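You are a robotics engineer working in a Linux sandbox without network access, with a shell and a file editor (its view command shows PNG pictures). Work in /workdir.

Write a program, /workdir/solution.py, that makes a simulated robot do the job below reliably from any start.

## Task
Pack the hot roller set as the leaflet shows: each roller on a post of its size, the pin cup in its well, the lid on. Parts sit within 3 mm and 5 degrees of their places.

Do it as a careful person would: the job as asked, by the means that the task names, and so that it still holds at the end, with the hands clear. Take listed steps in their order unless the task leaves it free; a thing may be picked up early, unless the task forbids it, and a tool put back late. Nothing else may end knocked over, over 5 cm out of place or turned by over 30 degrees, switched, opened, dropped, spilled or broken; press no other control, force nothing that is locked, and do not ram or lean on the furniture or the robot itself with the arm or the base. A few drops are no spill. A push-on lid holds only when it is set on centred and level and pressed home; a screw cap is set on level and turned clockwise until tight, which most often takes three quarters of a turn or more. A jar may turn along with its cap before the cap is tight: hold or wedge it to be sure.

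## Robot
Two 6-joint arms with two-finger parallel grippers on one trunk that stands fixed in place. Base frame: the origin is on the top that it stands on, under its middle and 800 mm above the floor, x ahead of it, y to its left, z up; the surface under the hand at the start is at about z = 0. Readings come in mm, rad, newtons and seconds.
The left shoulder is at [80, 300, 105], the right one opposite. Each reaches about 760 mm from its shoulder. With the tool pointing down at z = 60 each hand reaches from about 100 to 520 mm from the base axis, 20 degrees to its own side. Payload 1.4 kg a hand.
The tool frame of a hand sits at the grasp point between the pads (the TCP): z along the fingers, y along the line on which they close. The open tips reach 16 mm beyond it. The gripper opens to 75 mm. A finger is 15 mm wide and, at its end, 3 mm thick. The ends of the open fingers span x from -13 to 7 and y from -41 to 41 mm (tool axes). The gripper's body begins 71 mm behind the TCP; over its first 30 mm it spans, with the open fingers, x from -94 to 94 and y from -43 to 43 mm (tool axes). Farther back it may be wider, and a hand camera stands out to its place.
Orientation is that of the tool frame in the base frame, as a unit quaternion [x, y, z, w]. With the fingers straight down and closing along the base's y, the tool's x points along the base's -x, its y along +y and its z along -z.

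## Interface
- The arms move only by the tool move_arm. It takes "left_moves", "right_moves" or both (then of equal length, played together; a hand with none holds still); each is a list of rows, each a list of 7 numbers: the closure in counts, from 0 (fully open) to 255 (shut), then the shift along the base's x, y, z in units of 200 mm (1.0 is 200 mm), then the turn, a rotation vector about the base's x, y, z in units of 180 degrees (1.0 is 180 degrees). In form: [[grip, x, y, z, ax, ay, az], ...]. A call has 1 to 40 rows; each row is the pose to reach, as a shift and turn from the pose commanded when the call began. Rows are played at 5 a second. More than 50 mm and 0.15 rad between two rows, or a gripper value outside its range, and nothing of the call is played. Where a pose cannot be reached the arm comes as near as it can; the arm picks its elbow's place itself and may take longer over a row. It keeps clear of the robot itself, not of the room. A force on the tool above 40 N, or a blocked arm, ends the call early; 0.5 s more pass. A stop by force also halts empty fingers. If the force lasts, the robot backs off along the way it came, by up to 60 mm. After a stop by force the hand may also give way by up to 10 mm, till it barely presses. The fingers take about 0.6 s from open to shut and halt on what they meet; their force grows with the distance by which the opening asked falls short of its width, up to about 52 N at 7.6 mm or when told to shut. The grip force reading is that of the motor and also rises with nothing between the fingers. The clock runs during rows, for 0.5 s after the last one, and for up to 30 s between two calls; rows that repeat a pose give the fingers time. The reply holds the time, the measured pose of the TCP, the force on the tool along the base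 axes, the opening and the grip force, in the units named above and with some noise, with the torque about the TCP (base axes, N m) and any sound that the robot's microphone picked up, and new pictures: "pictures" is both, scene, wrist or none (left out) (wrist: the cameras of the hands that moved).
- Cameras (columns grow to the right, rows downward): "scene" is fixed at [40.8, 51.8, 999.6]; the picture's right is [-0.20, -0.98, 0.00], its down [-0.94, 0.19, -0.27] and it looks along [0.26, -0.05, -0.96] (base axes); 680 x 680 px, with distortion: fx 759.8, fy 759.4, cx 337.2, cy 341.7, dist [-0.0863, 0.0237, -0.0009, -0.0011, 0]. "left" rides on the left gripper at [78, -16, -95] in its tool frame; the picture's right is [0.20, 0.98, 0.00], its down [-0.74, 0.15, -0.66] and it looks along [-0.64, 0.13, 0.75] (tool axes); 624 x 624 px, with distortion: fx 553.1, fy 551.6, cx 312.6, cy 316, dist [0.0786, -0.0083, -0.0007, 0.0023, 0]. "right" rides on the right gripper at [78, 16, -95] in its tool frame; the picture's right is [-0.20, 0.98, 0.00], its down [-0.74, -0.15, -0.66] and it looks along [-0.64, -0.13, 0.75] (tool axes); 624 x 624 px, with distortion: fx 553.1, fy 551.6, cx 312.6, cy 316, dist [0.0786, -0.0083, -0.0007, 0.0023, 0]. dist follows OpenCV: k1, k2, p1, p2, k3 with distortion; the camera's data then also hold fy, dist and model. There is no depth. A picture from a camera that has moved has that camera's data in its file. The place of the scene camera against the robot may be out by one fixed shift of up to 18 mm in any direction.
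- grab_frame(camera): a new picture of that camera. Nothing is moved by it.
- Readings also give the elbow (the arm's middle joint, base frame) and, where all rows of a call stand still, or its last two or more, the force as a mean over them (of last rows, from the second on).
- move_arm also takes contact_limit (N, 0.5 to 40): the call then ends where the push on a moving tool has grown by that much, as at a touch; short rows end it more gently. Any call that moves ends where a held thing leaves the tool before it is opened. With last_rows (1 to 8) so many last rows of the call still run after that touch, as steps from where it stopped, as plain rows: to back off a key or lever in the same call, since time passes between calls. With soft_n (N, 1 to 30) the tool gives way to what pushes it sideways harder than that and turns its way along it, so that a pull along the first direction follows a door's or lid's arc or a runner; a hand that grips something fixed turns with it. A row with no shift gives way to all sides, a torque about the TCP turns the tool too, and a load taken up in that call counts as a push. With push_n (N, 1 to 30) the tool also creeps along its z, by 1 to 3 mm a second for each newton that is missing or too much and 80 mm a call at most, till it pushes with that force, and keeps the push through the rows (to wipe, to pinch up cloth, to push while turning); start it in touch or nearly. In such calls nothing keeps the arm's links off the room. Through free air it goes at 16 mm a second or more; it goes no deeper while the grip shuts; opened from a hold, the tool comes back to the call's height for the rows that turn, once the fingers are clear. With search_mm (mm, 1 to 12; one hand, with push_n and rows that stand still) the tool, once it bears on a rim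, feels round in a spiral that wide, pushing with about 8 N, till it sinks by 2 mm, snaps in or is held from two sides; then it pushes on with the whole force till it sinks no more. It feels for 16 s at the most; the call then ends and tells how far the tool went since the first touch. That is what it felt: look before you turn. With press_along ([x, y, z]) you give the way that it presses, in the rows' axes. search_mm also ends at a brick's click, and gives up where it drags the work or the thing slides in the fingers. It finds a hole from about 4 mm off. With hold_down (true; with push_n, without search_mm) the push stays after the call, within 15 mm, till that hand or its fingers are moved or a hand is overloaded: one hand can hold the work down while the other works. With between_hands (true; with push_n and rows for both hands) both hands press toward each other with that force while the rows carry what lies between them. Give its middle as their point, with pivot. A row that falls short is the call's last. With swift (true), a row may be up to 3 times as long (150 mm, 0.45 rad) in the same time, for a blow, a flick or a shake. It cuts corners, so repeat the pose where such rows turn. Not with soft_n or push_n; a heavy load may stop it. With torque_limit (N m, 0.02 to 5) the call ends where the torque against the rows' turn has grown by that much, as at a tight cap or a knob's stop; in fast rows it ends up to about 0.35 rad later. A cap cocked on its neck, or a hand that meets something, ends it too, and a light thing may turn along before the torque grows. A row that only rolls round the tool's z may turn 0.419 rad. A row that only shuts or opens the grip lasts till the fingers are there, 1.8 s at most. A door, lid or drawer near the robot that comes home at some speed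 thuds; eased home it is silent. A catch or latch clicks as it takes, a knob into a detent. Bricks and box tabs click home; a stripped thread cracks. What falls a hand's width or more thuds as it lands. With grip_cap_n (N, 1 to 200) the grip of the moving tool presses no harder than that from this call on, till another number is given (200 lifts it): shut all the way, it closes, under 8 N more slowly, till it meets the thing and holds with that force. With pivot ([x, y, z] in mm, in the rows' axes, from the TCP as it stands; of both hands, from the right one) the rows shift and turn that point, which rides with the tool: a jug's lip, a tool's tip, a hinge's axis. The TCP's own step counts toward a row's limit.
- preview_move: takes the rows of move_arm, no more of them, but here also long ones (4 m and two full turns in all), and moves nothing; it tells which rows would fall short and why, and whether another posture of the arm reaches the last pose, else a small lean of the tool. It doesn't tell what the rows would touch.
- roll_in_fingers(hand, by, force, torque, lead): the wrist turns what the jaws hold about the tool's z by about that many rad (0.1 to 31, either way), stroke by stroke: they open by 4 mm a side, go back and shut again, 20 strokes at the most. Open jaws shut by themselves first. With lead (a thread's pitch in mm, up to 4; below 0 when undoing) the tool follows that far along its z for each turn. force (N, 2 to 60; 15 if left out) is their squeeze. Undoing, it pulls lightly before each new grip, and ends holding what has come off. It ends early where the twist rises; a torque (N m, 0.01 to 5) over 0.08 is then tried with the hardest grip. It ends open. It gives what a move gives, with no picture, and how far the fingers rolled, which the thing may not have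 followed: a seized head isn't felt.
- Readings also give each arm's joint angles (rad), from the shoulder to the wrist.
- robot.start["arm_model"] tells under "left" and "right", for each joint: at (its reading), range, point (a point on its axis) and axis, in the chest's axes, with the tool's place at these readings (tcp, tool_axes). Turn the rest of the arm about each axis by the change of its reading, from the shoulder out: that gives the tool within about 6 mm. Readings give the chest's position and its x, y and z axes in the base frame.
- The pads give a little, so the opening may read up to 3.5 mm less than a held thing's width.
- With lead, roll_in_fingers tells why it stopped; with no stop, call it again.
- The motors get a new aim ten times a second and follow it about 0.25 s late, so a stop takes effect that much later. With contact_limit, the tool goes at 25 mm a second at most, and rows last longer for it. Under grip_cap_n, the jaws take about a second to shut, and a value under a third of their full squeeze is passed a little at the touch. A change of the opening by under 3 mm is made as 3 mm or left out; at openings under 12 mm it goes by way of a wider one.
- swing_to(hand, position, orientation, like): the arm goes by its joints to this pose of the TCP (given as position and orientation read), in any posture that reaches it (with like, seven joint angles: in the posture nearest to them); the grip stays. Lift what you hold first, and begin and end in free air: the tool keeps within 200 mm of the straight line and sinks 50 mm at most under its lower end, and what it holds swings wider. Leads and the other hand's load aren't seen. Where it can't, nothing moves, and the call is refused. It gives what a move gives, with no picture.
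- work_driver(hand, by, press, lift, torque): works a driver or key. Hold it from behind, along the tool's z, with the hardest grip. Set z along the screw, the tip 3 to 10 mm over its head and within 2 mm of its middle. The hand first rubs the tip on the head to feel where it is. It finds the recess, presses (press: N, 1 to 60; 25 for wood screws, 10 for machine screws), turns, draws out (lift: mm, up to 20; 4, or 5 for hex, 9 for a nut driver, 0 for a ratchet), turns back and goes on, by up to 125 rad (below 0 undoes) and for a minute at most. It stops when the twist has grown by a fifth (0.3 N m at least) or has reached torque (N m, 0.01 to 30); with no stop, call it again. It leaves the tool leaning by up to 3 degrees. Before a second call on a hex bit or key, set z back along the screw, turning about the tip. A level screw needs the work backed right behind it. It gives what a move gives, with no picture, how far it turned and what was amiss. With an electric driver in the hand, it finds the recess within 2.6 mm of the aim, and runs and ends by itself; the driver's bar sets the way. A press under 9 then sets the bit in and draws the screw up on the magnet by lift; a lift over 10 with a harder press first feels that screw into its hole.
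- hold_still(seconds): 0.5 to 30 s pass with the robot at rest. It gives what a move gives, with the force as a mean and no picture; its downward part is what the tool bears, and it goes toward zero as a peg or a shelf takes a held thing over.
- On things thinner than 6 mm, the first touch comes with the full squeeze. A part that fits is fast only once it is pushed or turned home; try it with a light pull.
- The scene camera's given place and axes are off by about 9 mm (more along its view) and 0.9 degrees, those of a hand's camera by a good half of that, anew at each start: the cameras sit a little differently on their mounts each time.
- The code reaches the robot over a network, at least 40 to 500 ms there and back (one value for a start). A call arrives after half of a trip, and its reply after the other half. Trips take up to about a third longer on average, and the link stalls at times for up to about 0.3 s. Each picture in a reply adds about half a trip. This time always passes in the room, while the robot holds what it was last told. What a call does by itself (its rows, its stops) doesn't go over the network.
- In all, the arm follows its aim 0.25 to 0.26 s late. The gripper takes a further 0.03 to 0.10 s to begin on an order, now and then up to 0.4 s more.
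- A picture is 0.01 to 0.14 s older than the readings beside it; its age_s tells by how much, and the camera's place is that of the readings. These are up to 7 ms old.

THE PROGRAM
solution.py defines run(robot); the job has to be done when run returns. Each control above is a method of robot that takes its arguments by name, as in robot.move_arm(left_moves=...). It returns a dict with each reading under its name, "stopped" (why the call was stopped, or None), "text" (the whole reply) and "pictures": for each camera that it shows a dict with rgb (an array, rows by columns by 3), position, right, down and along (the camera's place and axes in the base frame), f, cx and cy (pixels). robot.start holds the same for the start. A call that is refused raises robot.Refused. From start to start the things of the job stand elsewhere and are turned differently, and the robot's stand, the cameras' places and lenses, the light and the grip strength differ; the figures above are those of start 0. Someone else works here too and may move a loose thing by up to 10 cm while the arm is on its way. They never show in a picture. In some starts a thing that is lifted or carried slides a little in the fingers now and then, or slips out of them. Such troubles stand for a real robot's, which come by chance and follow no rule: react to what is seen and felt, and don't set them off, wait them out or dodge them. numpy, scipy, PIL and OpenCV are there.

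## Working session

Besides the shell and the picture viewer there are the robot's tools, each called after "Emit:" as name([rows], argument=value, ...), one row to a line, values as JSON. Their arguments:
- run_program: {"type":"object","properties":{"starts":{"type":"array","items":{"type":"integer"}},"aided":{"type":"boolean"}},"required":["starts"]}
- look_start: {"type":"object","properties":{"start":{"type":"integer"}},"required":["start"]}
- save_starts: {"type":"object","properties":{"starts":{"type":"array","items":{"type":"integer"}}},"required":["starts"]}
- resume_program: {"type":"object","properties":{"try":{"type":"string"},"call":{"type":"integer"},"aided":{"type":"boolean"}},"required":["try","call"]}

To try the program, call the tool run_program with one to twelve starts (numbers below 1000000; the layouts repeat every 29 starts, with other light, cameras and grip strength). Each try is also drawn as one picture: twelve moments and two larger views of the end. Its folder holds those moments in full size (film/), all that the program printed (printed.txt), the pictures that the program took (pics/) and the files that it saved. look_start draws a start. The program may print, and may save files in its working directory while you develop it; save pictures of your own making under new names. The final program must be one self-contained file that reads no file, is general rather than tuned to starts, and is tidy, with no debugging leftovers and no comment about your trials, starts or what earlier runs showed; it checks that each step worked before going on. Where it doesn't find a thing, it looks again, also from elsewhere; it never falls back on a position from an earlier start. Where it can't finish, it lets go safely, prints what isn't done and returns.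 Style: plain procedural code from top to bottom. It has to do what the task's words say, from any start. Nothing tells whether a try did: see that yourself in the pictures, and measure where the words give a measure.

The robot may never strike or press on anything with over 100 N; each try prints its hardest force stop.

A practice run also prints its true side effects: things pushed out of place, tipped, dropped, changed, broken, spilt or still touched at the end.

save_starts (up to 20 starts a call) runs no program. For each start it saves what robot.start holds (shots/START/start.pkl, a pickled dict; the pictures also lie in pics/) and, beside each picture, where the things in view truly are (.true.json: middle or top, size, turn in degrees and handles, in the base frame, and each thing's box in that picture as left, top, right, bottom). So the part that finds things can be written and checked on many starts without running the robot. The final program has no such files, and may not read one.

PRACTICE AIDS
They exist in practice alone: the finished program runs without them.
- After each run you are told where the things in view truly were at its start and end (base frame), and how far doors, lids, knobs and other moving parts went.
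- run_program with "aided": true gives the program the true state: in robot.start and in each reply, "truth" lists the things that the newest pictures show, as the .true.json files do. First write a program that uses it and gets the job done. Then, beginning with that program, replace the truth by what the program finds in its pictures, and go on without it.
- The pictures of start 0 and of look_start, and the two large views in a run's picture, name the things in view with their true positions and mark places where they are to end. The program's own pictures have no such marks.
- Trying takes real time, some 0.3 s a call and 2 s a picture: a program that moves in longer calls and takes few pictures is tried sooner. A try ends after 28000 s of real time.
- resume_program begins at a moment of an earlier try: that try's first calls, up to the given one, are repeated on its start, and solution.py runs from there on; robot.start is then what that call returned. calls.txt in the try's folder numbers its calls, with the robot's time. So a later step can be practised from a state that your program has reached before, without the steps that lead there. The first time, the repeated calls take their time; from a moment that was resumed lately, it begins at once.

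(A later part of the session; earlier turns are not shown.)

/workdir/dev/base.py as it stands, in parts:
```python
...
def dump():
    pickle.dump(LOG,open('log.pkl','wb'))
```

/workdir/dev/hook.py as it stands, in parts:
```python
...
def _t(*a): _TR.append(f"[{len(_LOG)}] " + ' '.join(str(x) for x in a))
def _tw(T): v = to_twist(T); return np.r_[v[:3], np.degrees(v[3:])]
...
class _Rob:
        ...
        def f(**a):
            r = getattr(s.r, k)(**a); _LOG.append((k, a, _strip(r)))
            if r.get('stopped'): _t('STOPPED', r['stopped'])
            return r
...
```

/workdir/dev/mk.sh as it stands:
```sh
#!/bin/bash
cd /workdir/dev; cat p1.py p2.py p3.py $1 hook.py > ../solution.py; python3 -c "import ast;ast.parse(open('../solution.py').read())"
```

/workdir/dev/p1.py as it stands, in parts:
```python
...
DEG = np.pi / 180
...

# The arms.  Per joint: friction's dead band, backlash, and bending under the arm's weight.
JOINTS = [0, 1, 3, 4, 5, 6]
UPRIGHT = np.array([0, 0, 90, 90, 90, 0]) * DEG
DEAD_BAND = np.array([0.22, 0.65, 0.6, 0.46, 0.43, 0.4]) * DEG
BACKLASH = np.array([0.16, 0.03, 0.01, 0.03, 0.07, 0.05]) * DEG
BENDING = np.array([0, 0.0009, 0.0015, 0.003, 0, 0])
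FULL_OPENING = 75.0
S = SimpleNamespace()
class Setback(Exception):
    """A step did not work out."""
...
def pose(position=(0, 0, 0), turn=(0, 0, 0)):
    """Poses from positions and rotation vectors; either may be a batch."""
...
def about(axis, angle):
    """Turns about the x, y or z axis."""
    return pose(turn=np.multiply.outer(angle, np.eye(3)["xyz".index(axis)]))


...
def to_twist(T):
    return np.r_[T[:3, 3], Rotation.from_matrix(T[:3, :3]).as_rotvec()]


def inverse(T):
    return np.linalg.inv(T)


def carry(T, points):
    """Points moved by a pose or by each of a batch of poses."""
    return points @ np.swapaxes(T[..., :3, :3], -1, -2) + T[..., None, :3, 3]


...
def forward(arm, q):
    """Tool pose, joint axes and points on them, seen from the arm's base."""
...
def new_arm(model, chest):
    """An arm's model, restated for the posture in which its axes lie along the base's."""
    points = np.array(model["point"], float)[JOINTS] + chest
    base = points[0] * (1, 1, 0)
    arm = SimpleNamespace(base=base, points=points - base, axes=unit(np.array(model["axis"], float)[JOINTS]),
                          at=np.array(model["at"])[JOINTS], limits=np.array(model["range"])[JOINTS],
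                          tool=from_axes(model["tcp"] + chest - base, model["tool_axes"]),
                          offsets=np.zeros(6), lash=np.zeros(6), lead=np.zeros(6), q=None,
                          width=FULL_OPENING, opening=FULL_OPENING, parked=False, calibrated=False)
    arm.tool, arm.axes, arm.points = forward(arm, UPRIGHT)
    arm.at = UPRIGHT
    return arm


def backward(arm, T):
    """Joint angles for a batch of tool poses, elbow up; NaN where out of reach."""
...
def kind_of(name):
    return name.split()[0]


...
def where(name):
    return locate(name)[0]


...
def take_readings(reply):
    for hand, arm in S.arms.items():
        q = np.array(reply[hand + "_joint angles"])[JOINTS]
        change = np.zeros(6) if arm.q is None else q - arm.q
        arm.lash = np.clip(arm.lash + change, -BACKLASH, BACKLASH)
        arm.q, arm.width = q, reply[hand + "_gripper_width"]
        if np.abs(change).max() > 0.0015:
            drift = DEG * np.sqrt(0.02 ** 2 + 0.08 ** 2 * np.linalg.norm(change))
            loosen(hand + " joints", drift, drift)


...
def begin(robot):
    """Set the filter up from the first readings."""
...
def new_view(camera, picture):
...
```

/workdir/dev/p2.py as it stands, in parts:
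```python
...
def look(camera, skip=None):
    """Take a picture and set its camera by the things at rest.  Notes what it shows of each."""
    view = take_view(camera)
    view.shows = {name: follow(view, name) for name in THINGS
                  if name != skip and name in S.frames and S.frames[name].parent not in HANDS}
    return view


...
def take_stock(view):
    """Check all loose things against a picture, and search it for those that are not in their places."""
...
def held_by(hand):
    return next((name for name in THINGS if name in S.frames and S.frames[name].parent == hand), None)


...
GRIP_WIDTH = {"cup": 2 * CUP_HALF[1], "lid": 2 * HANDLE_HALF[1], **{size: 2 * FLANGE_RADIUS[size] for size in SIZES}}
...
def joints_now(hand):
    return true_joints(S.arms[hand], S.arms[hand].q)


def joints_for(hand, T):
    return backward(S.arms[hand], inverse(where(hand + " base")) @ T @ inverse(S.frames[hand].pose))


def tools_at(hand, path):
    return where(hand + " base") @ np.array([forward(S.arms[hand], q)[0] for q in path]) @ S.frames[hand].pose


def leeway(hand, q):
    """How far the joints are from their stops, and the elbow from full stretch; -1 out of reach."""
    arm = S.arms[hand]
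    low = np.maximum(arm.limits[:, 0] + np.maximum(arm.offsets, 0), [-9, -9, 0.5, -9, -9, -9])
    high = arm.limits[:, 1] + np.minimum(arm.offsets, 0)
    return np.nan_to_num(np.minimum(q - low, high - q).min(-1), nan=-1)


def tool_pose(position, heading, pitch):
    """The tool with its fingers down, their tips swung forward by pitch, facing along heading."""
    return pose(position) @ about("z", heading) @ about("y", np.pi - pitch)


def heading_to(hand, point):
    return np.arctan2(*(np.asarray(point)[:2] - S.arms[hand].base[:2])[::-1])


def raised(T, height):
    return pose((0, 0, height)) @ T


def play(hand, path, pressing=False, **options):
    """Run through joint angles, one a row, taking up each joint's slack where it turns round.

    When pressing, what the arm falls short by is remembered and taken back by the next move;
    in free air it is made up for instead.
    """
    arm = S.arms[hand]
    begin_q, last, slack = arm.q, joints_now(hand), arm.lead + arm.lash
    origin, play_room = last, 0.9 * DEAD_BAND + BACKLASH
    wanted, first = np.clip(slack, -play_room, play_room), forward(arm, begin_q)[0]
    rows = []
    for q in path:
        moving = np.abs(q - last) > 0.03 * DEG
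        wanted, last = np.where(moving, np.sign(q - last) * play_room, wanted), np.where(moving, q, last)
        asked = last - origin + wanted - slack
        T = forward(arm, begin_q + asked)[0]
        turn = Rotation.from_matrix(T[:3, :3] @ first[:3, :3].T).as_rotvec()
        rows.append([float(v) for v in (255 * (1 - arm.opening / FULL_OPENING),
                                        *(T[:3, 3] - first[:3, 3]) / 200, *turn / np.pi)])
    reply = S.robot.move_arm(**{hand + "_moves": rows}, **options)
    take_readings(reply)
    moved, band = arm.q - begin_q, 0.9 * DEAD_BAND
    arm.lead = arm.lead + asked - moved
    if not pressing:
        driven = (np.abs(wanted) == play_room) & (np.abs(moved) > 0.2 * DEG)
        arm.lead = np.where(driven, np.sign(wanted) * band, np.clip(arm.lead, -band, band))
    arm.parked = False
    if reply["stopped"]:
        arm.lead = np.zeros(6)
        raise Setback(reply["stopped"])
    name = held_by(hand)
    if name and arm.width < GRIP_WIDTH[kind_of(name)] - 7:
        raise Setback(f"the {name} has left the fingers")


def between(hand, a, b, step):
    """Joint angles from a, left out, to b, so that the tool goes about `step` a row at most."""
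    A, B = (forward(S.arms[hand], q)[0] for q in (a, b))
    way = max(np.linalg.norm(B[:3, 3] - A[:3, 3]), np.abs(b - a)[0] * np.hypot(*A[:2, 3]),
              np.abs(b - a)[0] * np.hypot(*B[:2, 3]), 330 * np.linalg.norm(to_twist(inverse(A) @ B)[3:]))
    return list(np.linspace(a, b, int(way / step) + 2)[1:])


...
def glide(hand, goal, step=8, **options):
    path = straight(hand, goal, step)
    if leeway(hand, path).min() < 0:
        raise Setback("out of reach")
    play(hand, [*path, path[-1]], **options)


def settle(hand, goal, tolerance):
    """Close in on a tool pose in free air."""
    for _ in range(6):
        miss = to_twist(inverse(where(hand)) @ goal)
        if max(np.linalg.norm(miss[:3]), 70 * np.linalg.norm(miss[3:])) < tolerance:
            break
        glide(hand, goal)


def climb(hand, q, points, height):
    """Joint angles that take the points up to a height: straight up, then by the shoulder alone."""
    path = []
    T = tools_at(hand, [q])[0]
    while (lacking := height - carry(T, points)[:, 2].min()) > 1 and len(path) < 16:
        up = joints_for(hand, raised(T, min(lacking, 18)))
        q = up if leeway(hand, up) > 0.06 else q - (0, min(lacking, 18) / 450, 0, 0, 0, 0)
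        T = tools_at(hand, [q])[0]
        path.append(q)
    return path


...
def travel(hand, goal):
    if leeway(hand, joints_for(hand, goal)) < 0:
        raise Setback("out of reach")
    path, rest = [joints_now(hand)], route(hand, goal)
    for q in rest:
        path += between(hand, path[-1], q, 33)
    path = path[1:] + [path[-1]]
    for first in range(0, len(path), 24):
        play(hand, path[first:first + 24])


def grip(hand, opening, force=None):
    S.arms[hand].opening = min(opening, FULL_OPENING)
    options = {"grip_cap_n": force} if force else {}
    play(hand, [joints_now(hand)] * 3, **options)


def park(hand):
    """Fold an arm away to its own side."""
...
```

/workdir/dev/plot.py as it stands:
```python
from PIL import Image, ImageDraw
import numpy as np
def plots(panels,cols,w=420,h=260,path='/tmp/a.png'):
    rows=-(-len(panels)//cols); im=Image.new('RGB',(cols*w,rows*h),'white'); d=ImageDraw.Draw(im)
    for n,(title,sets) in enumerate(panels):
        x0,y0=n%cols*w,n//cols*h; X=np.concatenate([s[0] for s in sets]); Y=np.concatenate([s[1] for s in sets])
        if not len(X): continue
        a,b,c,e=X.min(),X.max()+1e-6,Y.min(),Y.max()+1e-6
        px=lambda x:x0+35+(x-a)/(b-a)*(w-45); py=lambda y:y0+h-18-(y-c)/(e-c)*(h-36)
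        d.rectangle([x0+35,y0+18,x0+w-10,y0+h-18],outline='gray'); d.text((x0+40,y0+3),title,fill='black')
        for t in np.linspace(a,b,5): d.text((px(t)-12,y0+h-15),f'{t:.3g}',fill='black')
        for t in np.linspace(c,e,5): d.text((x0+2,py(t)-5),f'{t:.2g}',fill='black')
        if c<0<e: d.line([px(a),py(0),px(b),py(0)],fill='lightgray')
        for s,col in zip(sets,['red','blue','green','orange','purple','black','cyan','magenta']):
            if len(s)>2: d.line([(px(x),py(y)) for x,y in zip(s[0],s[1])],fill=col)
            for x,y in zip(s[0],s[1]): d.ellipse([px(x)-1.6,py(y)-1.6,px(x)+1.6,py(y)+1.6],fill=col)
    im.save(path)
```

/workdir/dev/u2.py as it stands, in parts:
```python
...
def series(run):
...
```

View /tmp/a.png

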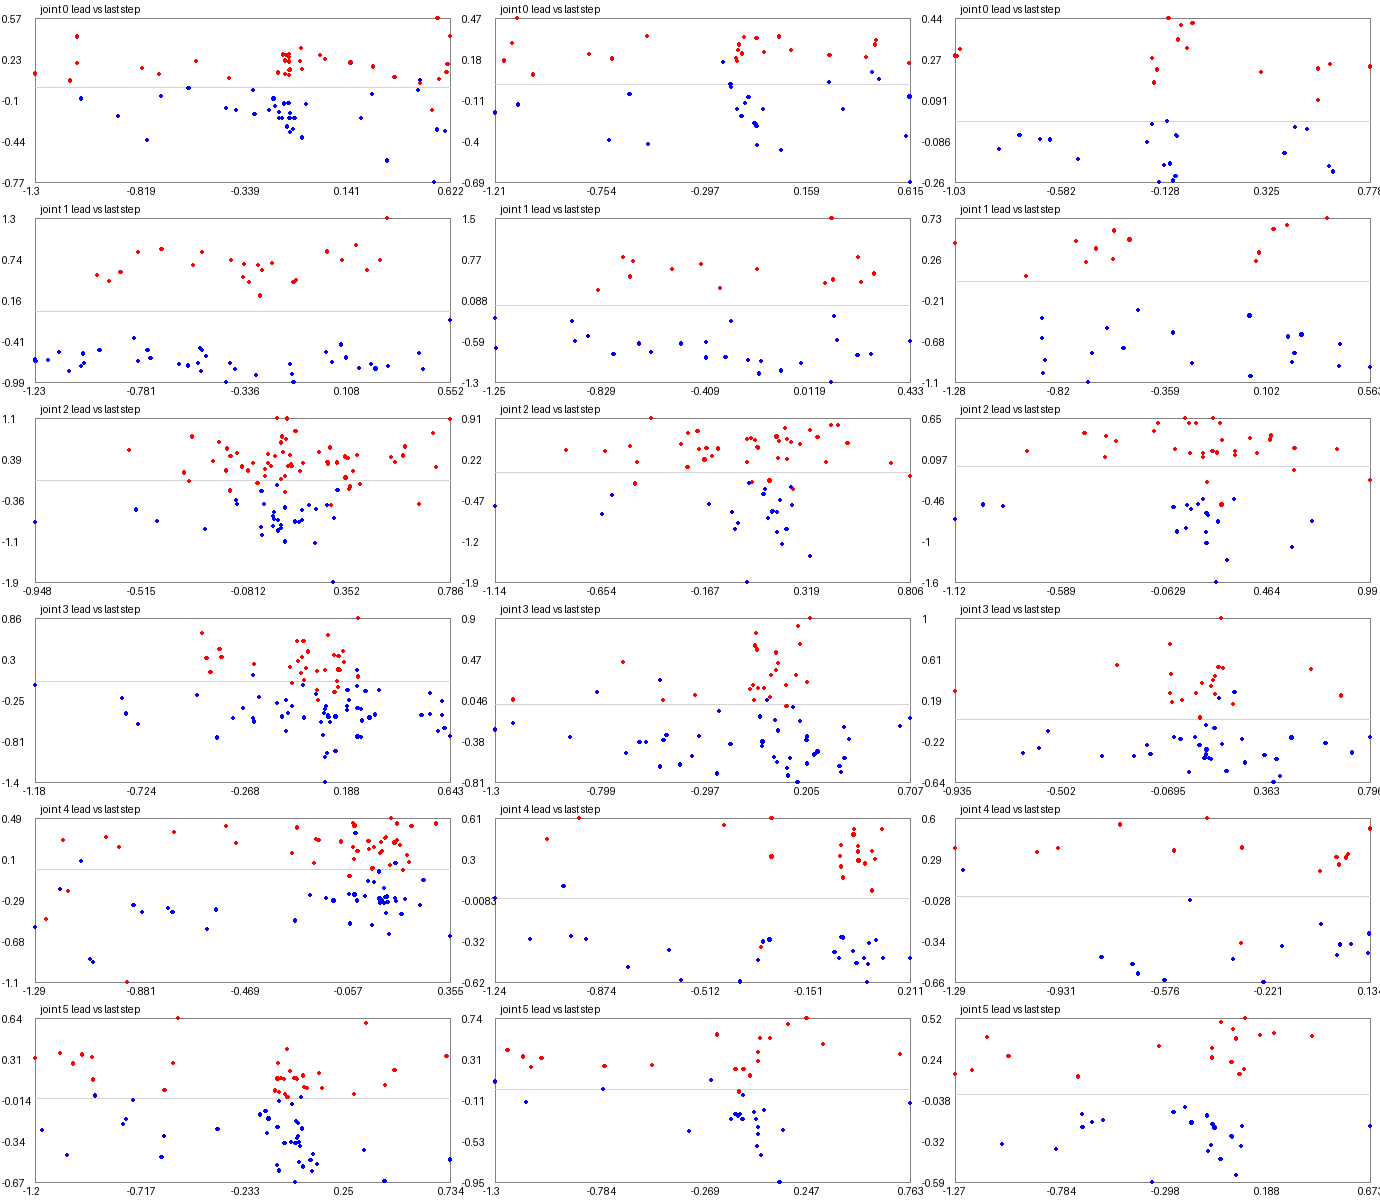

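```bash
cd /workdir/dev; cat > u4.py <<'E'
from u2 import *
from plot import plots
data=[series('007_start0')['left'],series('007_start0')['right'],series('007_start2')['right']]
R=[];M=[]
for s in data:
    sg=np.zeros((len(s),6)); lead=np.zeros((len(s),6))
    for i,r in enumerate(s):
      lead[i]=np.degrees(r['path'][-1]-r['q'])
      for j in range(6):
        p=np.degrees(np.r_[r['c0'][j],r['path'][:,j]]); d=np.diff(p); k=np.flatnonzero(np.abs(d)>0.05)
        if not len(k) or r['F'][2]>6: continue
        g=np.sign(d[k[-1]]); n=k[-1]
        while n>0 and d[n-1]*g>-0.01: n-=1
        run=abs(p[-1]-p[n]); dq=np.degrees(r['q'][j]-r['q0'][j])
        if n==0 and dq*g<0.15 or n>0 and run<2.5: continue
        sg[i,j]=g
    res=np.full(lead.shape,np.nan)
    for j in range(6):
        for g in(1,-1): k=sg[:,j]==g; res[k,j]=lead[k,j]-np.median(lead[k,j])
    R.append(res); M+=s
R=np.vstack(R); print('sd',np.nanstd(R,0))
C=np.array([[np.corrcoef(R[~np.isnan(R[:,[a,b]]).any(1)][:,[a,b]].T)[0,1] for a in range(6)] for b in range(6)]); print(C)
print('lag1',[round(float(np.corrcoef(np.c_[R[1:,j],R[:-1,j]][~np.isnan(R[1:,j]+R[:-1,j])].T)[0,1]),2) for j in range(6)])
print('still calls')
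for r in M:
    if np.degrees(np.abs(r['path']-r['c0']).max())<0.05: print(r['i'],len(r['path']),np.degrees(r['q']-r['q0']),np.degrees(r['path'][-1]-r['q']))
# other arm while resting
st,L=pickle.load(open('/workdir/runs/007_start0/log.pkl','rb'))
print(np.degrees(np.array([r['right_joint angles'] for k,a,r in L[3:40] if k=='move_arm'])[:,JOINTS].std(0)))
E
python3 u4.py
```

```text
sd [0.13 0.23 0.32 0.24 0.23 0.18]
[[ 1.    0.08 -0.09  0.09  0.35  0.63]
 [ 0.08  1.   -0.37  0.28 -0.14  0.04]
 [-0.09 -0.37  1.   -0.77 -0.21  0.06]
 [ 0.09  0.28 -0.77  1.    0.1   0.04]
 [ 0.35 -0.14 -0.21  0.1   1.    0.3 ]
 [ 0.63  0.04  0.06  0.04  0.3   1.  ]]
lag1 [0.24, 0.18, 0.13, 0.08, 0.14, 0.27]
still calls
15 3 [ 0.    0.29  0.29 -0.52  0.    0.  ] [ 0.27  0.2   0.17 -0.24  0.11  0.32]
42 3 [-0.06 -0.4   0.52 -0.4  -0.11  0.  ] [-0.19 -0.56  0.29 -0.36 -0.13 -0.18]
101 3 [-0.11  0.    0.23 -0.34 -0.4   0.  ] [ 0.11  0.67  0.08 -0.19 -0.    0.28]
192 3 [-0.11  0.    0.11  0.4   0.11  0.  ] [ 0.26 -0.54 -0.09  0.22  0.11  0.01]
215 3 [ 0.23  0.34  0.23 -0.11  0.   -0.29] [-0.01  0.19  0.33 -0.14 -0.17 -0.17]
79 3 [ 0.   -0.23  0.4  -0.11 -0.29 -0.34] [ 0.21 -0.35 -0.04  0.28 -0.16 -0.18]
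134 3 [0.   0.   0.11 0.   0.06 0.11] [ 0.15  0.48  0.05 -0.13  0.24  0.1 ]
165 3 [ 0.    0.23  0.    0.   -0.17  0.  ] [-0.39  0.72  0.22 -0.17 -0.31  0.15]
46 3 [ 0.11  0.   -0.57  0.17  0.06  0.  ] [ 0.2   0.31 -0.63  0.35  0.29  0.17]
71 3 [ 0.    0.    0.17 -0.17  0.    0.17] [ 0.17  0.66  0.17 -0.2   0.54  0.21]
127 3 [ 0.    0.    0.4  -0.23 -0.11 -0.17] [ 0.17  0.3  -0.2  -0.03 -0.15 -0.26]
[0.03 0.04 0.08 0.05 0.06 0.05]
```

```bash
cd /workdir/dev; cp p1.py old1_p1.py; cp p2.py old1_p2.py; cp p3.py old1_p3.py; python3 - <<'E'
s=open('p1.py').read()
s=s.replace('''# The arms.  Per joint: friction's dead band, backlash, and bending under the arm's weight.''','''# The arms.  Per joint: friction's dead band, scatter of a move, backlash, and bending under the arm's weight.''')
s=s.replace('''DEAD_BAND = np.array([0.22, 0.65, 0.6, 0.46, 0.43, 0.4]) * DEG
''','''DEAD_BAND = np.array([0.2, 0.63, 0.5, 0.34, 0.34, 0.28]) * DEG
SCATTER = np.array([0.2, 0.25, 0.32, 0.24, 0.23, 0.18]) * DEG
''')
s=s.replace('''lash=np.zeros(6), lead=np.zeros(6), q=None,''','''lash=np.zeros(6), sag=np.zeros(6), q=None, aim=None,''')
s=s.replace('''        arm.q, arm.width = q, reply[hand + "_gripper_width"]
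''','''        arm.q, arm.width = q, reply[hand + "_gripper_width"]
        arm.aim = q + arm.sag if arm.aim is None else arm.aim
''')
open('p1.py','w').write(s)
s=open('p2.py').read()
a=s.index('def play('); b=s.index('def between(')
s=s[:a]+'''def play(hand, path, pressing=False, **options):
    """Run through joint angles, one a row.

    A joint that is to move is aimed past its goal by its dead band.  All others, and at the end
    all joints unless pressing, are aimed at the middle of the band, where friction holds them still.
    """
    arm = S.arms[hand]
    last, way, aims = joints_now(hand), np.zeros(6), []
    shift = arm.q - last + arm.sag
    for q in path:
        moving = np.abs(q - last) > 0.03 * DEG
        way, last = np.where(moving, np.sign(q - last), way), np.where(moving, q, last)
        lash = np.where(way != 0, way * BACKLASH - arm.lash, 0)
        aims.append(last + shift + lash + way * DEAD_BAND)
    centred = aims[-1] - way * DEAD_BAND
    aims += [aims[-1], aims[-1] if pressing else centred]
    first, before = forward(arm, arm.aim)[0], arm.q
    tools = np.array([forward(arm, aim)[0] for aim in aims])
    rows = np.c_[np.full(len(aims), 255 * (1 - arm.opening / FULL_OPENING)), (tools[:, :3, 3] - first[:3, 3]) / 200,
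                 Rotation.from_matrix(tools[:, :3, :3] @ first[:3, :3].T).as_rotvec() / np.pi]
    reply = S.robot.move_arm(**{hand + "_moves": rows.tolist()}, **options)
    trouble = reply["stopped"] or ("out of reach" if "out of reach" in reply["text"] else None)
    arm.aim, arm.parked = None if trouble else aims[-1], False
    take_readings(reply)
    if trouble:
        raise Setback(trouble)
    if not pressing:
        driven = (way != 0) & (np.abs(arm.q - before) > 0.15 * DEG)
        arm.sag = arm.sag + 0.25 * driven * (centred - arm.sag - arm.q)
    name = held_by(hand)
    if name and arm.width < GRIP_WIDTH[kind_of(name)] - 7:
        raise Setback(f"the {name} has left the fingers")


'''+s[b:]
s=s.replace('''    play(hand, [*path, path[-1]], **options)
''','''    play(hand, path, **options)
''')
a=s.index('def settle('); b=s.index('def climb(')
s=s[:a]+'''def settle(hand, goal, tolerance, point=None, levers=(30, 30, 30), tries=7):
    """Close in on a tool pose in free air, each time by those few joints that promise the least error.

    The error is taken at a point of the room, most of all across; turns count by their levers.
    """
    point = goal[:3, 3] if point is None else point
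    weights = np.r_[1, 1, 0.35, levers]
    for _ in range(tries):
        q = joints_now(hand)
        tools = tools_at(hand, q + np.vstack([np.zeros(6), 1e-3 * np.eye(6)]))
        errors = weights * np.array([to_twist(pose(-point) @ T @ inverse(goal) @ pose(point)) for T in tools])
        error, slopes = errors[0], (errors[1:] - errors[0]).T / 1e-3
        if np.linalg.norm(error) < tolerance:
            return
        options = []
        for chosen in (np.arange(1, 64)[:, None] >> np.arange(6)) & 1:
            step = -np.linalg.lstsq(slopes * chosen, error, rcond=1e-6)[0]
            options.append((np.sum((error + slopes @ step) ** 2) + np.sum((slopes * chosen * SCATTER) ** 2), step))
        step = min(options, key=lambda option: option[0])[1]
        play(hand, between(hand, q, q + step, 8))


'''+s[b:]
s=s.replace('''    path = path[1:] + [path[-1]]
    for first in range(0, len(path), 24):
        play(hand, path[first:first + 24])''','''    for first in range(1, len(path), 30):
        play(hand, path[first:first + 30])''')
s=s.replace('''    play(hand, [joints_now(hand)] * 3, **options)''','''    play(hand, [joints_now(hand)], **options)''')
open('p2.py','w').write(s)
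E
cat > x1.py <<'E'

def run(robot):
    import re, pickle
    begin(robot)
    take_stock(new_view("scene", robot.start["pictures"]["scene"]))
    # self-clearance map
    arm = S.arms["left"]; out = []
    park("right")
    first = forward(arm, arm.aim)[0]
    def preview(Ts):
        rows = np.c_[np.zeros(len(Ts)), (Ts[:, :3, 3] - first[:3, 3]) / 200, Rotation.from_matrix(Ts[:, :3, :3] @ first[:3, :3].T).as_rotvec() / np.pi]
        r = robot.preview_move(left_moves=rows.tolist()); out.append((Ts, r['text']))
    def line_in(heading, z, pitch, roll):
        rs = np.arange(330, 50, -8.0)
        preview(np.array([tool_pose((r * np.cos(heading), r * np.sin(heading), z), heading, pitch) @ about('z', roll) for r in rs]))
    if robot.start['left_position'][2] < 1e9:
        for pitch in (-40, -20, -10, 0, 10, 20, 30, 45, 60):
            for z in (20, 55, 100, 150, 210):
                for roll in (0, 50, -100):
                    line_in(0, z, pitch * DEG, roll * DEG)
        for heading in (-45, -80, -100, -115):
            for z in (20, 55, 150):
                for pitch in (0, 20):
                    line_in(heading * DEG, z, pitch * DEG, 0)
    pickle.dump(out, open('preview.pkl', 'wb'))
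    # settle trials
    rng = np.random.default_rng(1)
    for n in range(16):
        p = np.array([rng.uniform(260, 350), rng.uniform(-130, 100), 210])
        T = tool_pose(p, heading_to('left', p), 18 * DEG)
        travel('left', raised(T, 12))
        n0 = len(_LOG); settle('left', T, 0.7, p - (0, 0, 50), tries=10)
        e = where('left') @ inverse(T); _t('SETTLED', len(_LOG) - n0, _tw(pose(-(p - (0, 0, 50))) @ e @ pose(p - (0, 0, 50))), np.degrees(arm.sag) * 10)
        q = joints_now('left'); play('left', [q + (0, 0.5 * DEG * k, 0, 0, 0, 0) for k in (1, 2, 3)], pressing=True)
        _t('DIP', np.degrees(joints_now('left') - q) * 10)
    # the left hand as the right one's camera sees it
    travel('left', tool_pose((300, 20, 190), -50 * DEG, 15 * DEG))
    for p, h, pt in (((250, -190, 170), 75, 55), ((190, -160, 230), 55, 40)):
        T = tool_pose(p, h * DEG, pt * DEG)
        if leeway('right', joints_for('right', T)) > 0.05:
            travel('right', T); look('right')
    look('scene')
E
./mk.sh x1.py; python3 - <<'E'
import pickle
exec(open('/workdir/dev/p1.py').read()); exec(open('/workdir/dev/p2.py').read())
class R: start=pickle.load(open('/workdir/shots/0/start.pkl','rb'))
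begin(R)
for p, h, pt in (((250, -190, 170), 75, 55), ((190, -160, 230), 55, 40),((260,-170,200),45,50),((330,-130,200),45,60)):
    T = tool_pose(p, h * DEG, pt * DEG); q=joints_for('right',T); print(leeway('right',q),np.degrees(q).round(0))
E
```

```text
0.42740663790692834 [  1. -31. 126.  64.  38. -63.]
0.3465145470932003 [ 42. -38. 111.  68.  82. -10.]
0.7106654119400543 [ 25. -40. 125.  47.  75. -13.]
0.8247450012957236 [ 25. -30. 128.  24.  72. -11.]
```

Emit:
run_program(starts=[0])

```text
start 0: the program ran to its end; ended at 91 s after 184 calls; force stops 0; side effects: none; picture: runs/008_start0/film.png
truly, at the start (base frame, mm): roller case middle [303.0, -100.0, 52.0], turned -90.0 degrees; large hair roller middle [223.0, 90.0, 36.0], turned -90.0 degrees; large hair roller middle [303.0, 230.0, 36.0], turned -90.0 degrees; large hair roller middle [383.0, 160.0, 36.0], turned -90.0 degrees; medium hair roller middle [223.0, 160.0, 36.0], turned -90.0 degrees; medium hair roller middle [303.0, 90.0, 36.0], turned -90.0 degrees; medium hair roller middle [383.0, 230.0, 36.0], turned -90.0 degrees; small hair roller middle [223.0, 230.0, 36.0], turned -90.0 degrees; small hair roller middle [383.0, 90.0, 36.0], turned -90.0 degrees; small hair roller middle [303.0, 160.0, 36.0], turned -90.0 degrees; pin cup middle [181.0, -30.0, 25.0], turned -180.0 degrees; clear roller lid middle [303.0, -365.0, 58.0], turned -180.0 degrees; grey work mat middle [303.0, -100.0, 3.0], turned -90.0 degrees; roller leaflet middle [567.0, -100.0, 133.0], turned -90.0 degrees
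truly, at the end (base frame, mm): roller case middle [303.0, -100.0, 52.0], turned -90.0 degrees; large hair roller middle [223.0, 90.0, 36.0], turned -90.0 degrees; large hair roller middle [383.0, 160.0, 36.0], turned -90.0 degrees; medium hair roller middle [223.0, 160.0, 36.0], turned -90.0 degrees; medium hair roller middle [303.0, 90.0, 36.0], turned -90.0 degrees; medium hair roller middle [383.0, 230.0, 36.0], turned -90.0 degrees; small hair roller middle [223.0, 230.0, 36.0], turned -90.0 degrees; small hair roller middle [303.0, 160.0, 36.0], turned -90.0 degrees; pin cup middle [181.0, -30.0, 25.0], turned -180.0 degrees; clear roller lid middle [303.0, -365.0, 58.0], turned -180.0 degrees; grey work mat middle [303.0, -100.0, 3.0], turned -90.0 degrees; polish lid middle [230.0, -740.0, 15.0], turned -90.0 degrees; polish tin middle [230.0, -740.0, 8.0], turned -90.0 degrees; roller leaflet middle [567.0, -100.0, 133.0], turned -90.0 degrees; polish dauber middle [220.0, -830.0, 37.0], turned -90.0 degrees; shoe brush middle [325.0, -800.0, 20.0], turned -85.0 degrees
ile "solution.py", line 1316, in run
    travel('left', raised(T, 12))
    ~~~~~~^^^^^^^^^^^^^^^^^^^^^^^
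  File "solution.py", line 1351, in g
    try: r = f(*a, **k)
             ~^^^^^^^^^
  File "solution.py", line 984, in travel
    raise Setback("out of reach")
<run_path>.Setback: out of reach

calls 184 pics 0 packed 0 setbacks 1
```

```bash
cd /workdir; grep "SETTLED\|DIP\|travel" runs/008*/trace.txt | cut -c1-150; python3 - <<'E'
import pickle,numpy as np,re
out=pickle.load(open('runs/008_start0/preview.pkl','rb'))
print(out[0][1][:1500]); print(out[75][1][:1500])
E
```

```text
[1] travel right [ 192.  -488.4  195. ] err [-1.2  0.5  1.3  0.5 -0.1  0.1] F[1.9 0.  0.6] w75.0 t8.3
[161] travel left [306.1  88.6 222. ] err [-0.4  0.5 -1.3  0.   0.3  0.1] F[-2.4  2.2 -3.3] w75.0 t57.2
[171] SETTLED 10 [0.  0.3 1.5 1.5 1.7 0.2] [ 0.1 -0.7 -0.6  0.2  0.2  0.6]
[172] DIP [ 0.  12.1  0.  -0.1  0.   0. ]
[173] travel left [273.   88.2 222. ] err [ 0.7 -0.1  2.6  0.  -0.3 -0. ] F[-0.2  0.5 -0.1] w75.0 t74.9
[183] SETTLED 10 [-0.5  0.7 -1.1  0.7  0.9  0.3] [ 0.3 -1.   0.5 -0.7  0.2  1. ]
[184] DIP [ 0.  15.6  0.  -0.1  0.   0. ]
[184] SETBACK in travel out of reach
    travel('left', raised(T, 12))
  File "solution.py", line 984, in travel
left hand would fall short: row 1, 2, 3, 4, 5, 6, 7, 8, 9, 10, 11, 12, 32, 33, 34, 35 (row 1: joint 4 at its end (1 is at the shoulder); short by 62.0 mm and 0.454 rad; no clear posture reaches the last pose from here; it does with the tool turned by [-0.279, 0.367, 0.244] rad about the base axes)
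left hand would fall short: row 18, 19, 20, 21, 22, 23, 24, 25, 26, 27, 28, 29, 30, 31, 32, 33, 34, 35 (row 18: the arm would meet the robot's body; short by 6.0 mm and 0.0 rad; no clear posture reaches the last pose from here)
```

```bash
cd /workdir/dev; python3 - <<'E'
from u2 import *
s=series('008')['left']
for r in s:
    print(r['i'],len(r['path']),'tgt-q0',np.degrees(r['path'][-1]-r['q0']),'dq',np.degrees(r['q']-r['q0']),'lead',np.degrees(r['path'][-1]-r['q']))
import re
out=pickle.load(open('/workdir/runs/008_start0/preview.pkl','rb'))
st=pickle.load(open('/workdir/shots/0/start.pkl','rb')); arm=new_arm(st['arm_model']['left'],np.array(st['chest position'],float))
pts=[]
keys=[(0,z,p,r) for p in (-40,-20,-10,0,10,20,30,45,60) for z in (20,55,100,150,210) for r in (0,50,-100)]+[(h,z,p,0) for h in (-45,-80,-100,-115) for z in (20,55,150) for p in (0,20)]
tab={}
for key,(Ts,t) in zip(keys,out):
    m=re.search(r'row ([\d, ]+) \(',t); bad=np.zeros(len(Ts),bool)
    if m: bad[np.array(m.group(1).split(','),int)-1]=True
    q=backward(arm,Ts); ok=np.nan_to_num(np.minimum(q-arm.limits[:,0],arm.limits[:,1]-q).min(1),nan=-1)>0
    r=np.hypot(Ts[:,0,3],Ts[:,1,3])
    k=np.flatnonzero(bad&ok)
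    tab[key]=(int(r[k[0]]) if len(k) else ('-' if ok.any() else 'x'))
    pts+=[(qq,b,key) for qq,b,o in zip(q,bad,ok) if o]
for p in (-40,-20,-10,0,10,20,30,45,60): print(p,[[tab[0,z,p,r] for r in (0,50,-100)] for z in (20,55,100,150,210)])
for h in (-45,-80,-100,-115): print(h,[[tab[h,z,p,0] for p in (0,20)] for z in (20,55,150)])
pickle.dump(pts,open('self.pkl','wb'))
print(forward(arm,UPRIGHT)[2], forward(arm,UPRIGHT)[0])
E
```

```text
161 13 tgt-q0 [ 40.32 -17.15  -4.64   1.84   0.46  -0.57] dq [ 40.28 -17.02  -4.41   1.78   0.4   -0.69] lead [ 0.04 -0.13 -0.22  0.06  0.06  0.12]
162 4 tgt-q0 [ 0.01  1.61 -0.06  0.02  0.02  0.03] dq [-0.11  1.78  0.    0.11  0.11  0.  ] lead [ 0.12 -0.17 -0.06 -0.1  -0.1   0.03]
163 3 tgt-q0 [ 0.01 -0.07 -0.06  0.02  0.02  0.57] dq [ 0.   -0.06  0.    0.    0.    0.69] lead [ 0.01 -0.01 -0.06  0.02  0.02 -0.12]
164 3 tgt-q0 [ 0.01 -0.07 -0.06  0.02  0.02 -0.25] dq [ 0.    0.06  0.    0.    0.   -0.34] lead [ 0.01 -0.12 -0.06  0.02  0.02  0.09]
165 3 tgt-q0 [ 0.01 -0.07 -0.06  0.02  0.02  0.21] dq [0.   0.   0.   0.   0.   0.23] lead [ 0.01 -0.07 -0.06  0.02  0.02 -0.02]
166 3 tgt-q0 [ 0.01 -0.07 -0.06  0.02  0.02 -0.12] dq [0. 0. 0. 0. 0. 0.] lead [ 0.01 -0.07 -0.06  0.02  0.02 -0.12]
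167 3 tgt-q0 [ 0.01 -0.07 -0.06  0.02  0.02 -0.12] dq [ 0.    0.    0.    0.    0.   -0.23] lead [ 0.01 -0.07 -0.06  0.02  0.02  0.11]
168 3 tgt-q0 [ 0.01 -0.07 -0.06  0.02  0.02  0.23] dq [-0.06 -0.06  0.    0.    0.    0.23] lead [ 0.07 -0.01 -0.06  0.02  0.02  0.  ]
169 3 tgt-q0 [ 0.01 -0.07 -0.06  0.02  0.02 -0.11] dq [0.   0.06 0.   0.   0.   0.  ] lead [ 0.01 -0.12 -0.06  0.02  0.02 -0.11]
170 3 tgt-q0 [ 0.01 -0.07 -0.06  0.02  0.02 -0.11] dq [0.06 0.   0.   0.   0.   0.  ] lead [-0.05 -0.07 -0.06  0.02  0.02 -0.11]
171 3 tgt-q0 [ 0.01 -0.07 -0.06  0.02  0.02 -0.11] dq [ 0.    0.    0.    0.11  0.   -0.29] lead [ 0.01 -0.07 -0.06 -0.1   0.02  0.18]
172 5 tgt-q0 [ 0.01  2.06 -0.06  0.02  0.02  0.06] dq [0.   1.2  0.   0.   0.   0.06] lead [ 0.01  0.86 -0.06  0.02  0.02  0.01]
173 4 tgt-q0 [ 4.35 -8.57  5.84 -0.92 -0.18 -0.16] dq [ 4.24 -8.37  5.21 -0.63 -0.23 -0.29] lead [ 0.11 -0.21  0.63 -0.29  0.05  0.12]
174 4 tgt-q0 [ 0.03 -0.1   3.48 -2.16  0.02  0.5 ] dq [-0.11  0.    3.61 -2.06  0.    0.29] lead [ 0.15 -0.1  -0.13 -0.09  0.02  0.21]
175 3 tgt-q0 [ 0.03 -0.1   0.05 -0.35  0.02  0.11] dq [ 0.    0.    0.   -0.11  0.    0.  ] lead [ 0.03 -0.1   0.05 -0.24  0.02  0.11]
176 3 tgt-q0 [ 0.03 -0.1   0.05 -0.07  0.02  0.25] dq [0.   0.   0.   0.   0.   0.23] lead [ 0.03 -0.1   0.05 -0.07  0.02  0.02]
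177 3 tgt-q0 [ 0.03 -0.1   0.05 -0.07  0.02 -0.1 ] dq [ 0.    0.    0.    0.    0.   -0.23] lead [ 0.03 -0.1   0.05 -0.07  0.02  0.13]
178 3 tgt-q0 [ 0.03 -0.1   0.05 -0.07  0.02  0.24] dq [0.   0.   0.   0.   0.   0.11] lead [ 0.03 -0.1   0.05 -0.07  0.02  0.12]
179 3 tgt-q0 [ 0.03 -0.1   0.05 -0.07  0.02  0.1 ] dq [0. 0. 0. 0. 0. 0.] lead [ 0.03 -0.1   0.05 -0.07  0.02  0.1 ]
180 3 tgt-q0 [ 0.03 -0.1   0.05 -0.07  0.02  0.1 ] dq [0. 0. 0. 0. 0. 0.] lead [ 0.03 -0.1   0.05 -0.07  0.02  0.1 ]
181 3 tgt-q0 [ 0.03 -0.1   0.05 -0.07  0.02  0.1 ] dq [0. 0. 0. 0. 0. 0.] lead [ 0.03 -0.1   0.05 -0.07  0.02  0.1 ]
182 3 tgt-q0 [ 0.03 -0.1   0.05 -0.07  0.02  0.1 ] dq [0. 0. 0. 0. 0. 0.] lead [ 0.03 -0.1   0.05 -0.07  0.02  0.1 ]
183 3 tgt-q0 [ 0.03 -0.1   0.05 -0.07  0.02  0.1 ] dq [0. 0. 0. 0. 0. 0.] lead [ 0.03 -0.1   0.05 -0.07  0.02  0.1 ]
184 5 tgt-q0 [ 0.03  2.09  0.05 -0.07  0.02  0.1 ] dq [0.  1.6 0.  0.  0.  0. ] lead [ 0.03  0.48  0.05 -0.07  0.02  0.1 ]
-40 [[82, 66, 82], [74, 82, 90], ['x', 'x', 'x'], ['x', 'x', 'x'], ['x', 'x', 'x']]
-20 [[114, 82, 106], [98, 90, 106], [74, 98, '-'], ['x', 'x', 'x'], ['x', 'x', 'x']]
-10 [[138, 90, 114], [122, 98, 114], [90, 98, 106], ['x', 'x', 'x'], ['x', 'x', 'x']]
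0 [[154, 114, 130], [146, 106, 122], [98, 98, 114], ['-', '-', '-'], ['x', 'x', 'x']]
10 [[178, 130, 130], [162, 114, 138], [122, 98, 122], ['-', '-', '-'], ['-', '-', '-']]
20 [[194, 146, 130], [186, 138, 146], [154, 114, 130], ['-', 82, '-'], ['-', '-', '-']]
30 [[194, 162, 146], [202, 154, 146], [186, 122, 146], [74, '-', '-'], ['-', '-', '-']]
45 [[186, 178, 202], [210, 170, 170], [210, 146, 154], [170, 122, '-'], ['-', '-', '-']]
60 [['-', 138, 130], [186, 186, 170], [210, 170, 178], [210, 154, '-'], ['-', '-', '-']]
-45 [[154, 194], [146, 186], ['-', '-']]
-80 [[154, 193], [146, 186], ['-', '-']]
-100 [[330, 330], [330, 330], [330, 330]]
-115 [[330, 330], [330, 330], [330, 330]]
[[  0.     0.    64.1 ]
 [ 20.    -0.04 105.  ]
 [ 20.01  -0.01 369.01]
 [265.01  -0.04 429.04]
 [304.55  -0.03 355.04]
 [264.97  -0.02 319.72]] [[ -1.    -0.    -0.   220.96]
 [ -0.     1.    -0.    -0.02]
 [  0.    -0.    -1.   188.78]
 [  0.     0.     0.     1.  ]]
```

```bash
cd /workdir/dev; python3 - <<'E'
from u2 import *
from scipy.optimize import differential_evolution
pts=[p for p in pickle.load(open('self.pkl','rb')) if p[2][0]>-90]
st=pickle.load(open('/workdir/shots/0/start.pkl','rb')); arm=new_arm(st['arm_model']['left'],np.array(st['chest position'],float))
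bad=np.array([p[1] for p in pts]); F=[forward(arm,p[0]) for p in pts]
T=np.array([f[0] for f in F]); P=np.array([f[2] for f in F])
def seg(p,a,b):
    t=np.clip(((p-a)*(b-a)).sum(-1)/((b-a)**2).sum(-1),0,1); return np.linalg.norm(p-a-t[:,None]*(b-a),axis=-1)
H={'cam':(85,0,-95),'body':(0,0,-85),'tcp':(0,0,0)}
D=[]
for k,h in H.items():
    p=carry(T,np.array([h],float))[:,0]
    D.append(np.minimum(seg(p,P[:,1],P[:,2]),seg(p,P[:,1]*(1,1,0),P[:,1])))
D=np.array(D).T
def cost(r):
    pred=(D<r).any(1); return (bad&~pred).sum()*8+(pred&~bad).sum()
res=differential_evolution(cost,[(0,150)]*3,seed=0); r=res.x; pred=(D<r).any(1)
print(r,len(bad),bad.sum(),'missed',(bad&~pred).sum(),'extra',(pred&~bad).sum())
for i in np.flatnonzero(bad&~pred): print(pts[i][2],D[i]-r)
m=(D-r).min(1); print('extra depth',np.percentile(m[pred&~bad],[0,10,50]))
import collections; print(collections.Counter(p[2][3] for p,e in zip(pts,pred&~bad) if e))
E
```

```text
[ 62.87 115.11  89.19] 3675 828 missed 5 extra 173
(0, 100, 0, -100) [103.01   8.89   6.55]
(0, 100, 10, -100) [99.57  4.26 15.32]
(0, 20, 45, -100) [95.29  9.6  95.5 ]
(0, 100, 60, 0) [  2.35   7.17 100.81]
(0, 150, 60, 0) [  5.03  30.5  106.07]
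extra depth [-34.8  -18.95  -8.43]
Counter({0: 88, 50: 59, -100: 26})
```

```bash
cd /workdir/dev; python3 - <<'E'
from u2 import *
from scipy.optimize import differential_evolution
pts=[p for p in pickle.load(open('self.pkl','rb')) if p[2][0]>-90]
st=pickle.load(open('/workdir/shots/0/start.pkl','rb')); arm=new_arm(st['arm_model']['left'],np.array(st['chest position'],float))
bad=np.array([p[1] for p in pts]); F=[forward(arm,p[0]) for p in pts]
T=np.array([f[0] for f in F]); P=np.array([f[2] for f in F])
def seg(p,a,b):
    t=np.clip(((p-a)*(b-a)).sum(-1)/((b-a)**2).sum(-1),0,1); return np.linalg.norm(p-a-t[:,None]*(b-a),axis=-1)
def dist(h):
    p=T[:,:3,:3]@np.array(h,float)+T[:,:3,3]
    return np.minimum(seg(p,P[:,1],P[:,2]),seg(p,P[:,1]*(1,1,0),P[:,1]))
def room(v): return np.min([dist((v[0],-16,v[1]))-v[2],dist((v[3],v[4],v[5]))-v[6],dist((v[3],-v[4],v[5]))-v[6],dist((0,v[7],0))-v[8],dist((0,-v[7],0))-v[8]],0)
def cost(v):
    m=room(v); return (np.maximum(m[bad]+2,0)**2).sum()*12+(np.maximum(-m[~bad]+2,0)**2).sum()
res=differential_evolution(cost,[(60,110),(-130,-70),(40,100),(-60,30),(0,80),(-130,-40),(40,120),(0,45),(30,100)],seed=0,maxiter=80,popsize=10); m=room(res.x)
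print(res.x,'missed',np.sort(m[bad])[-6:],'extra',(m[~bad]<0).sum(),np.sort(m[~bad])[:5])
for i in np.argsort(np.where(bad,-m,1e9))[:5]: print(pts[i][2],m[i])
E
```

```text
[  92.61 -113.03   52.98  -20.21    0.    -82.99  112.71   45.     52.2 ] missed [ 1.18  1.52  1.58  2.43  2.85 11.  ] extra 66 [-23.14 -20.24 -19.44 -19.17 -17.3 ]
(0, 20, 45, -100) 10.996670512287508
(0, 100, 10, -100) 2.847179111963243
(0, 150, 60, 50) 2.4271473176259946
(0, 100, 30, 0) 1.584672813147968
(0, 150, 45, 0) 1.515150024845731
```

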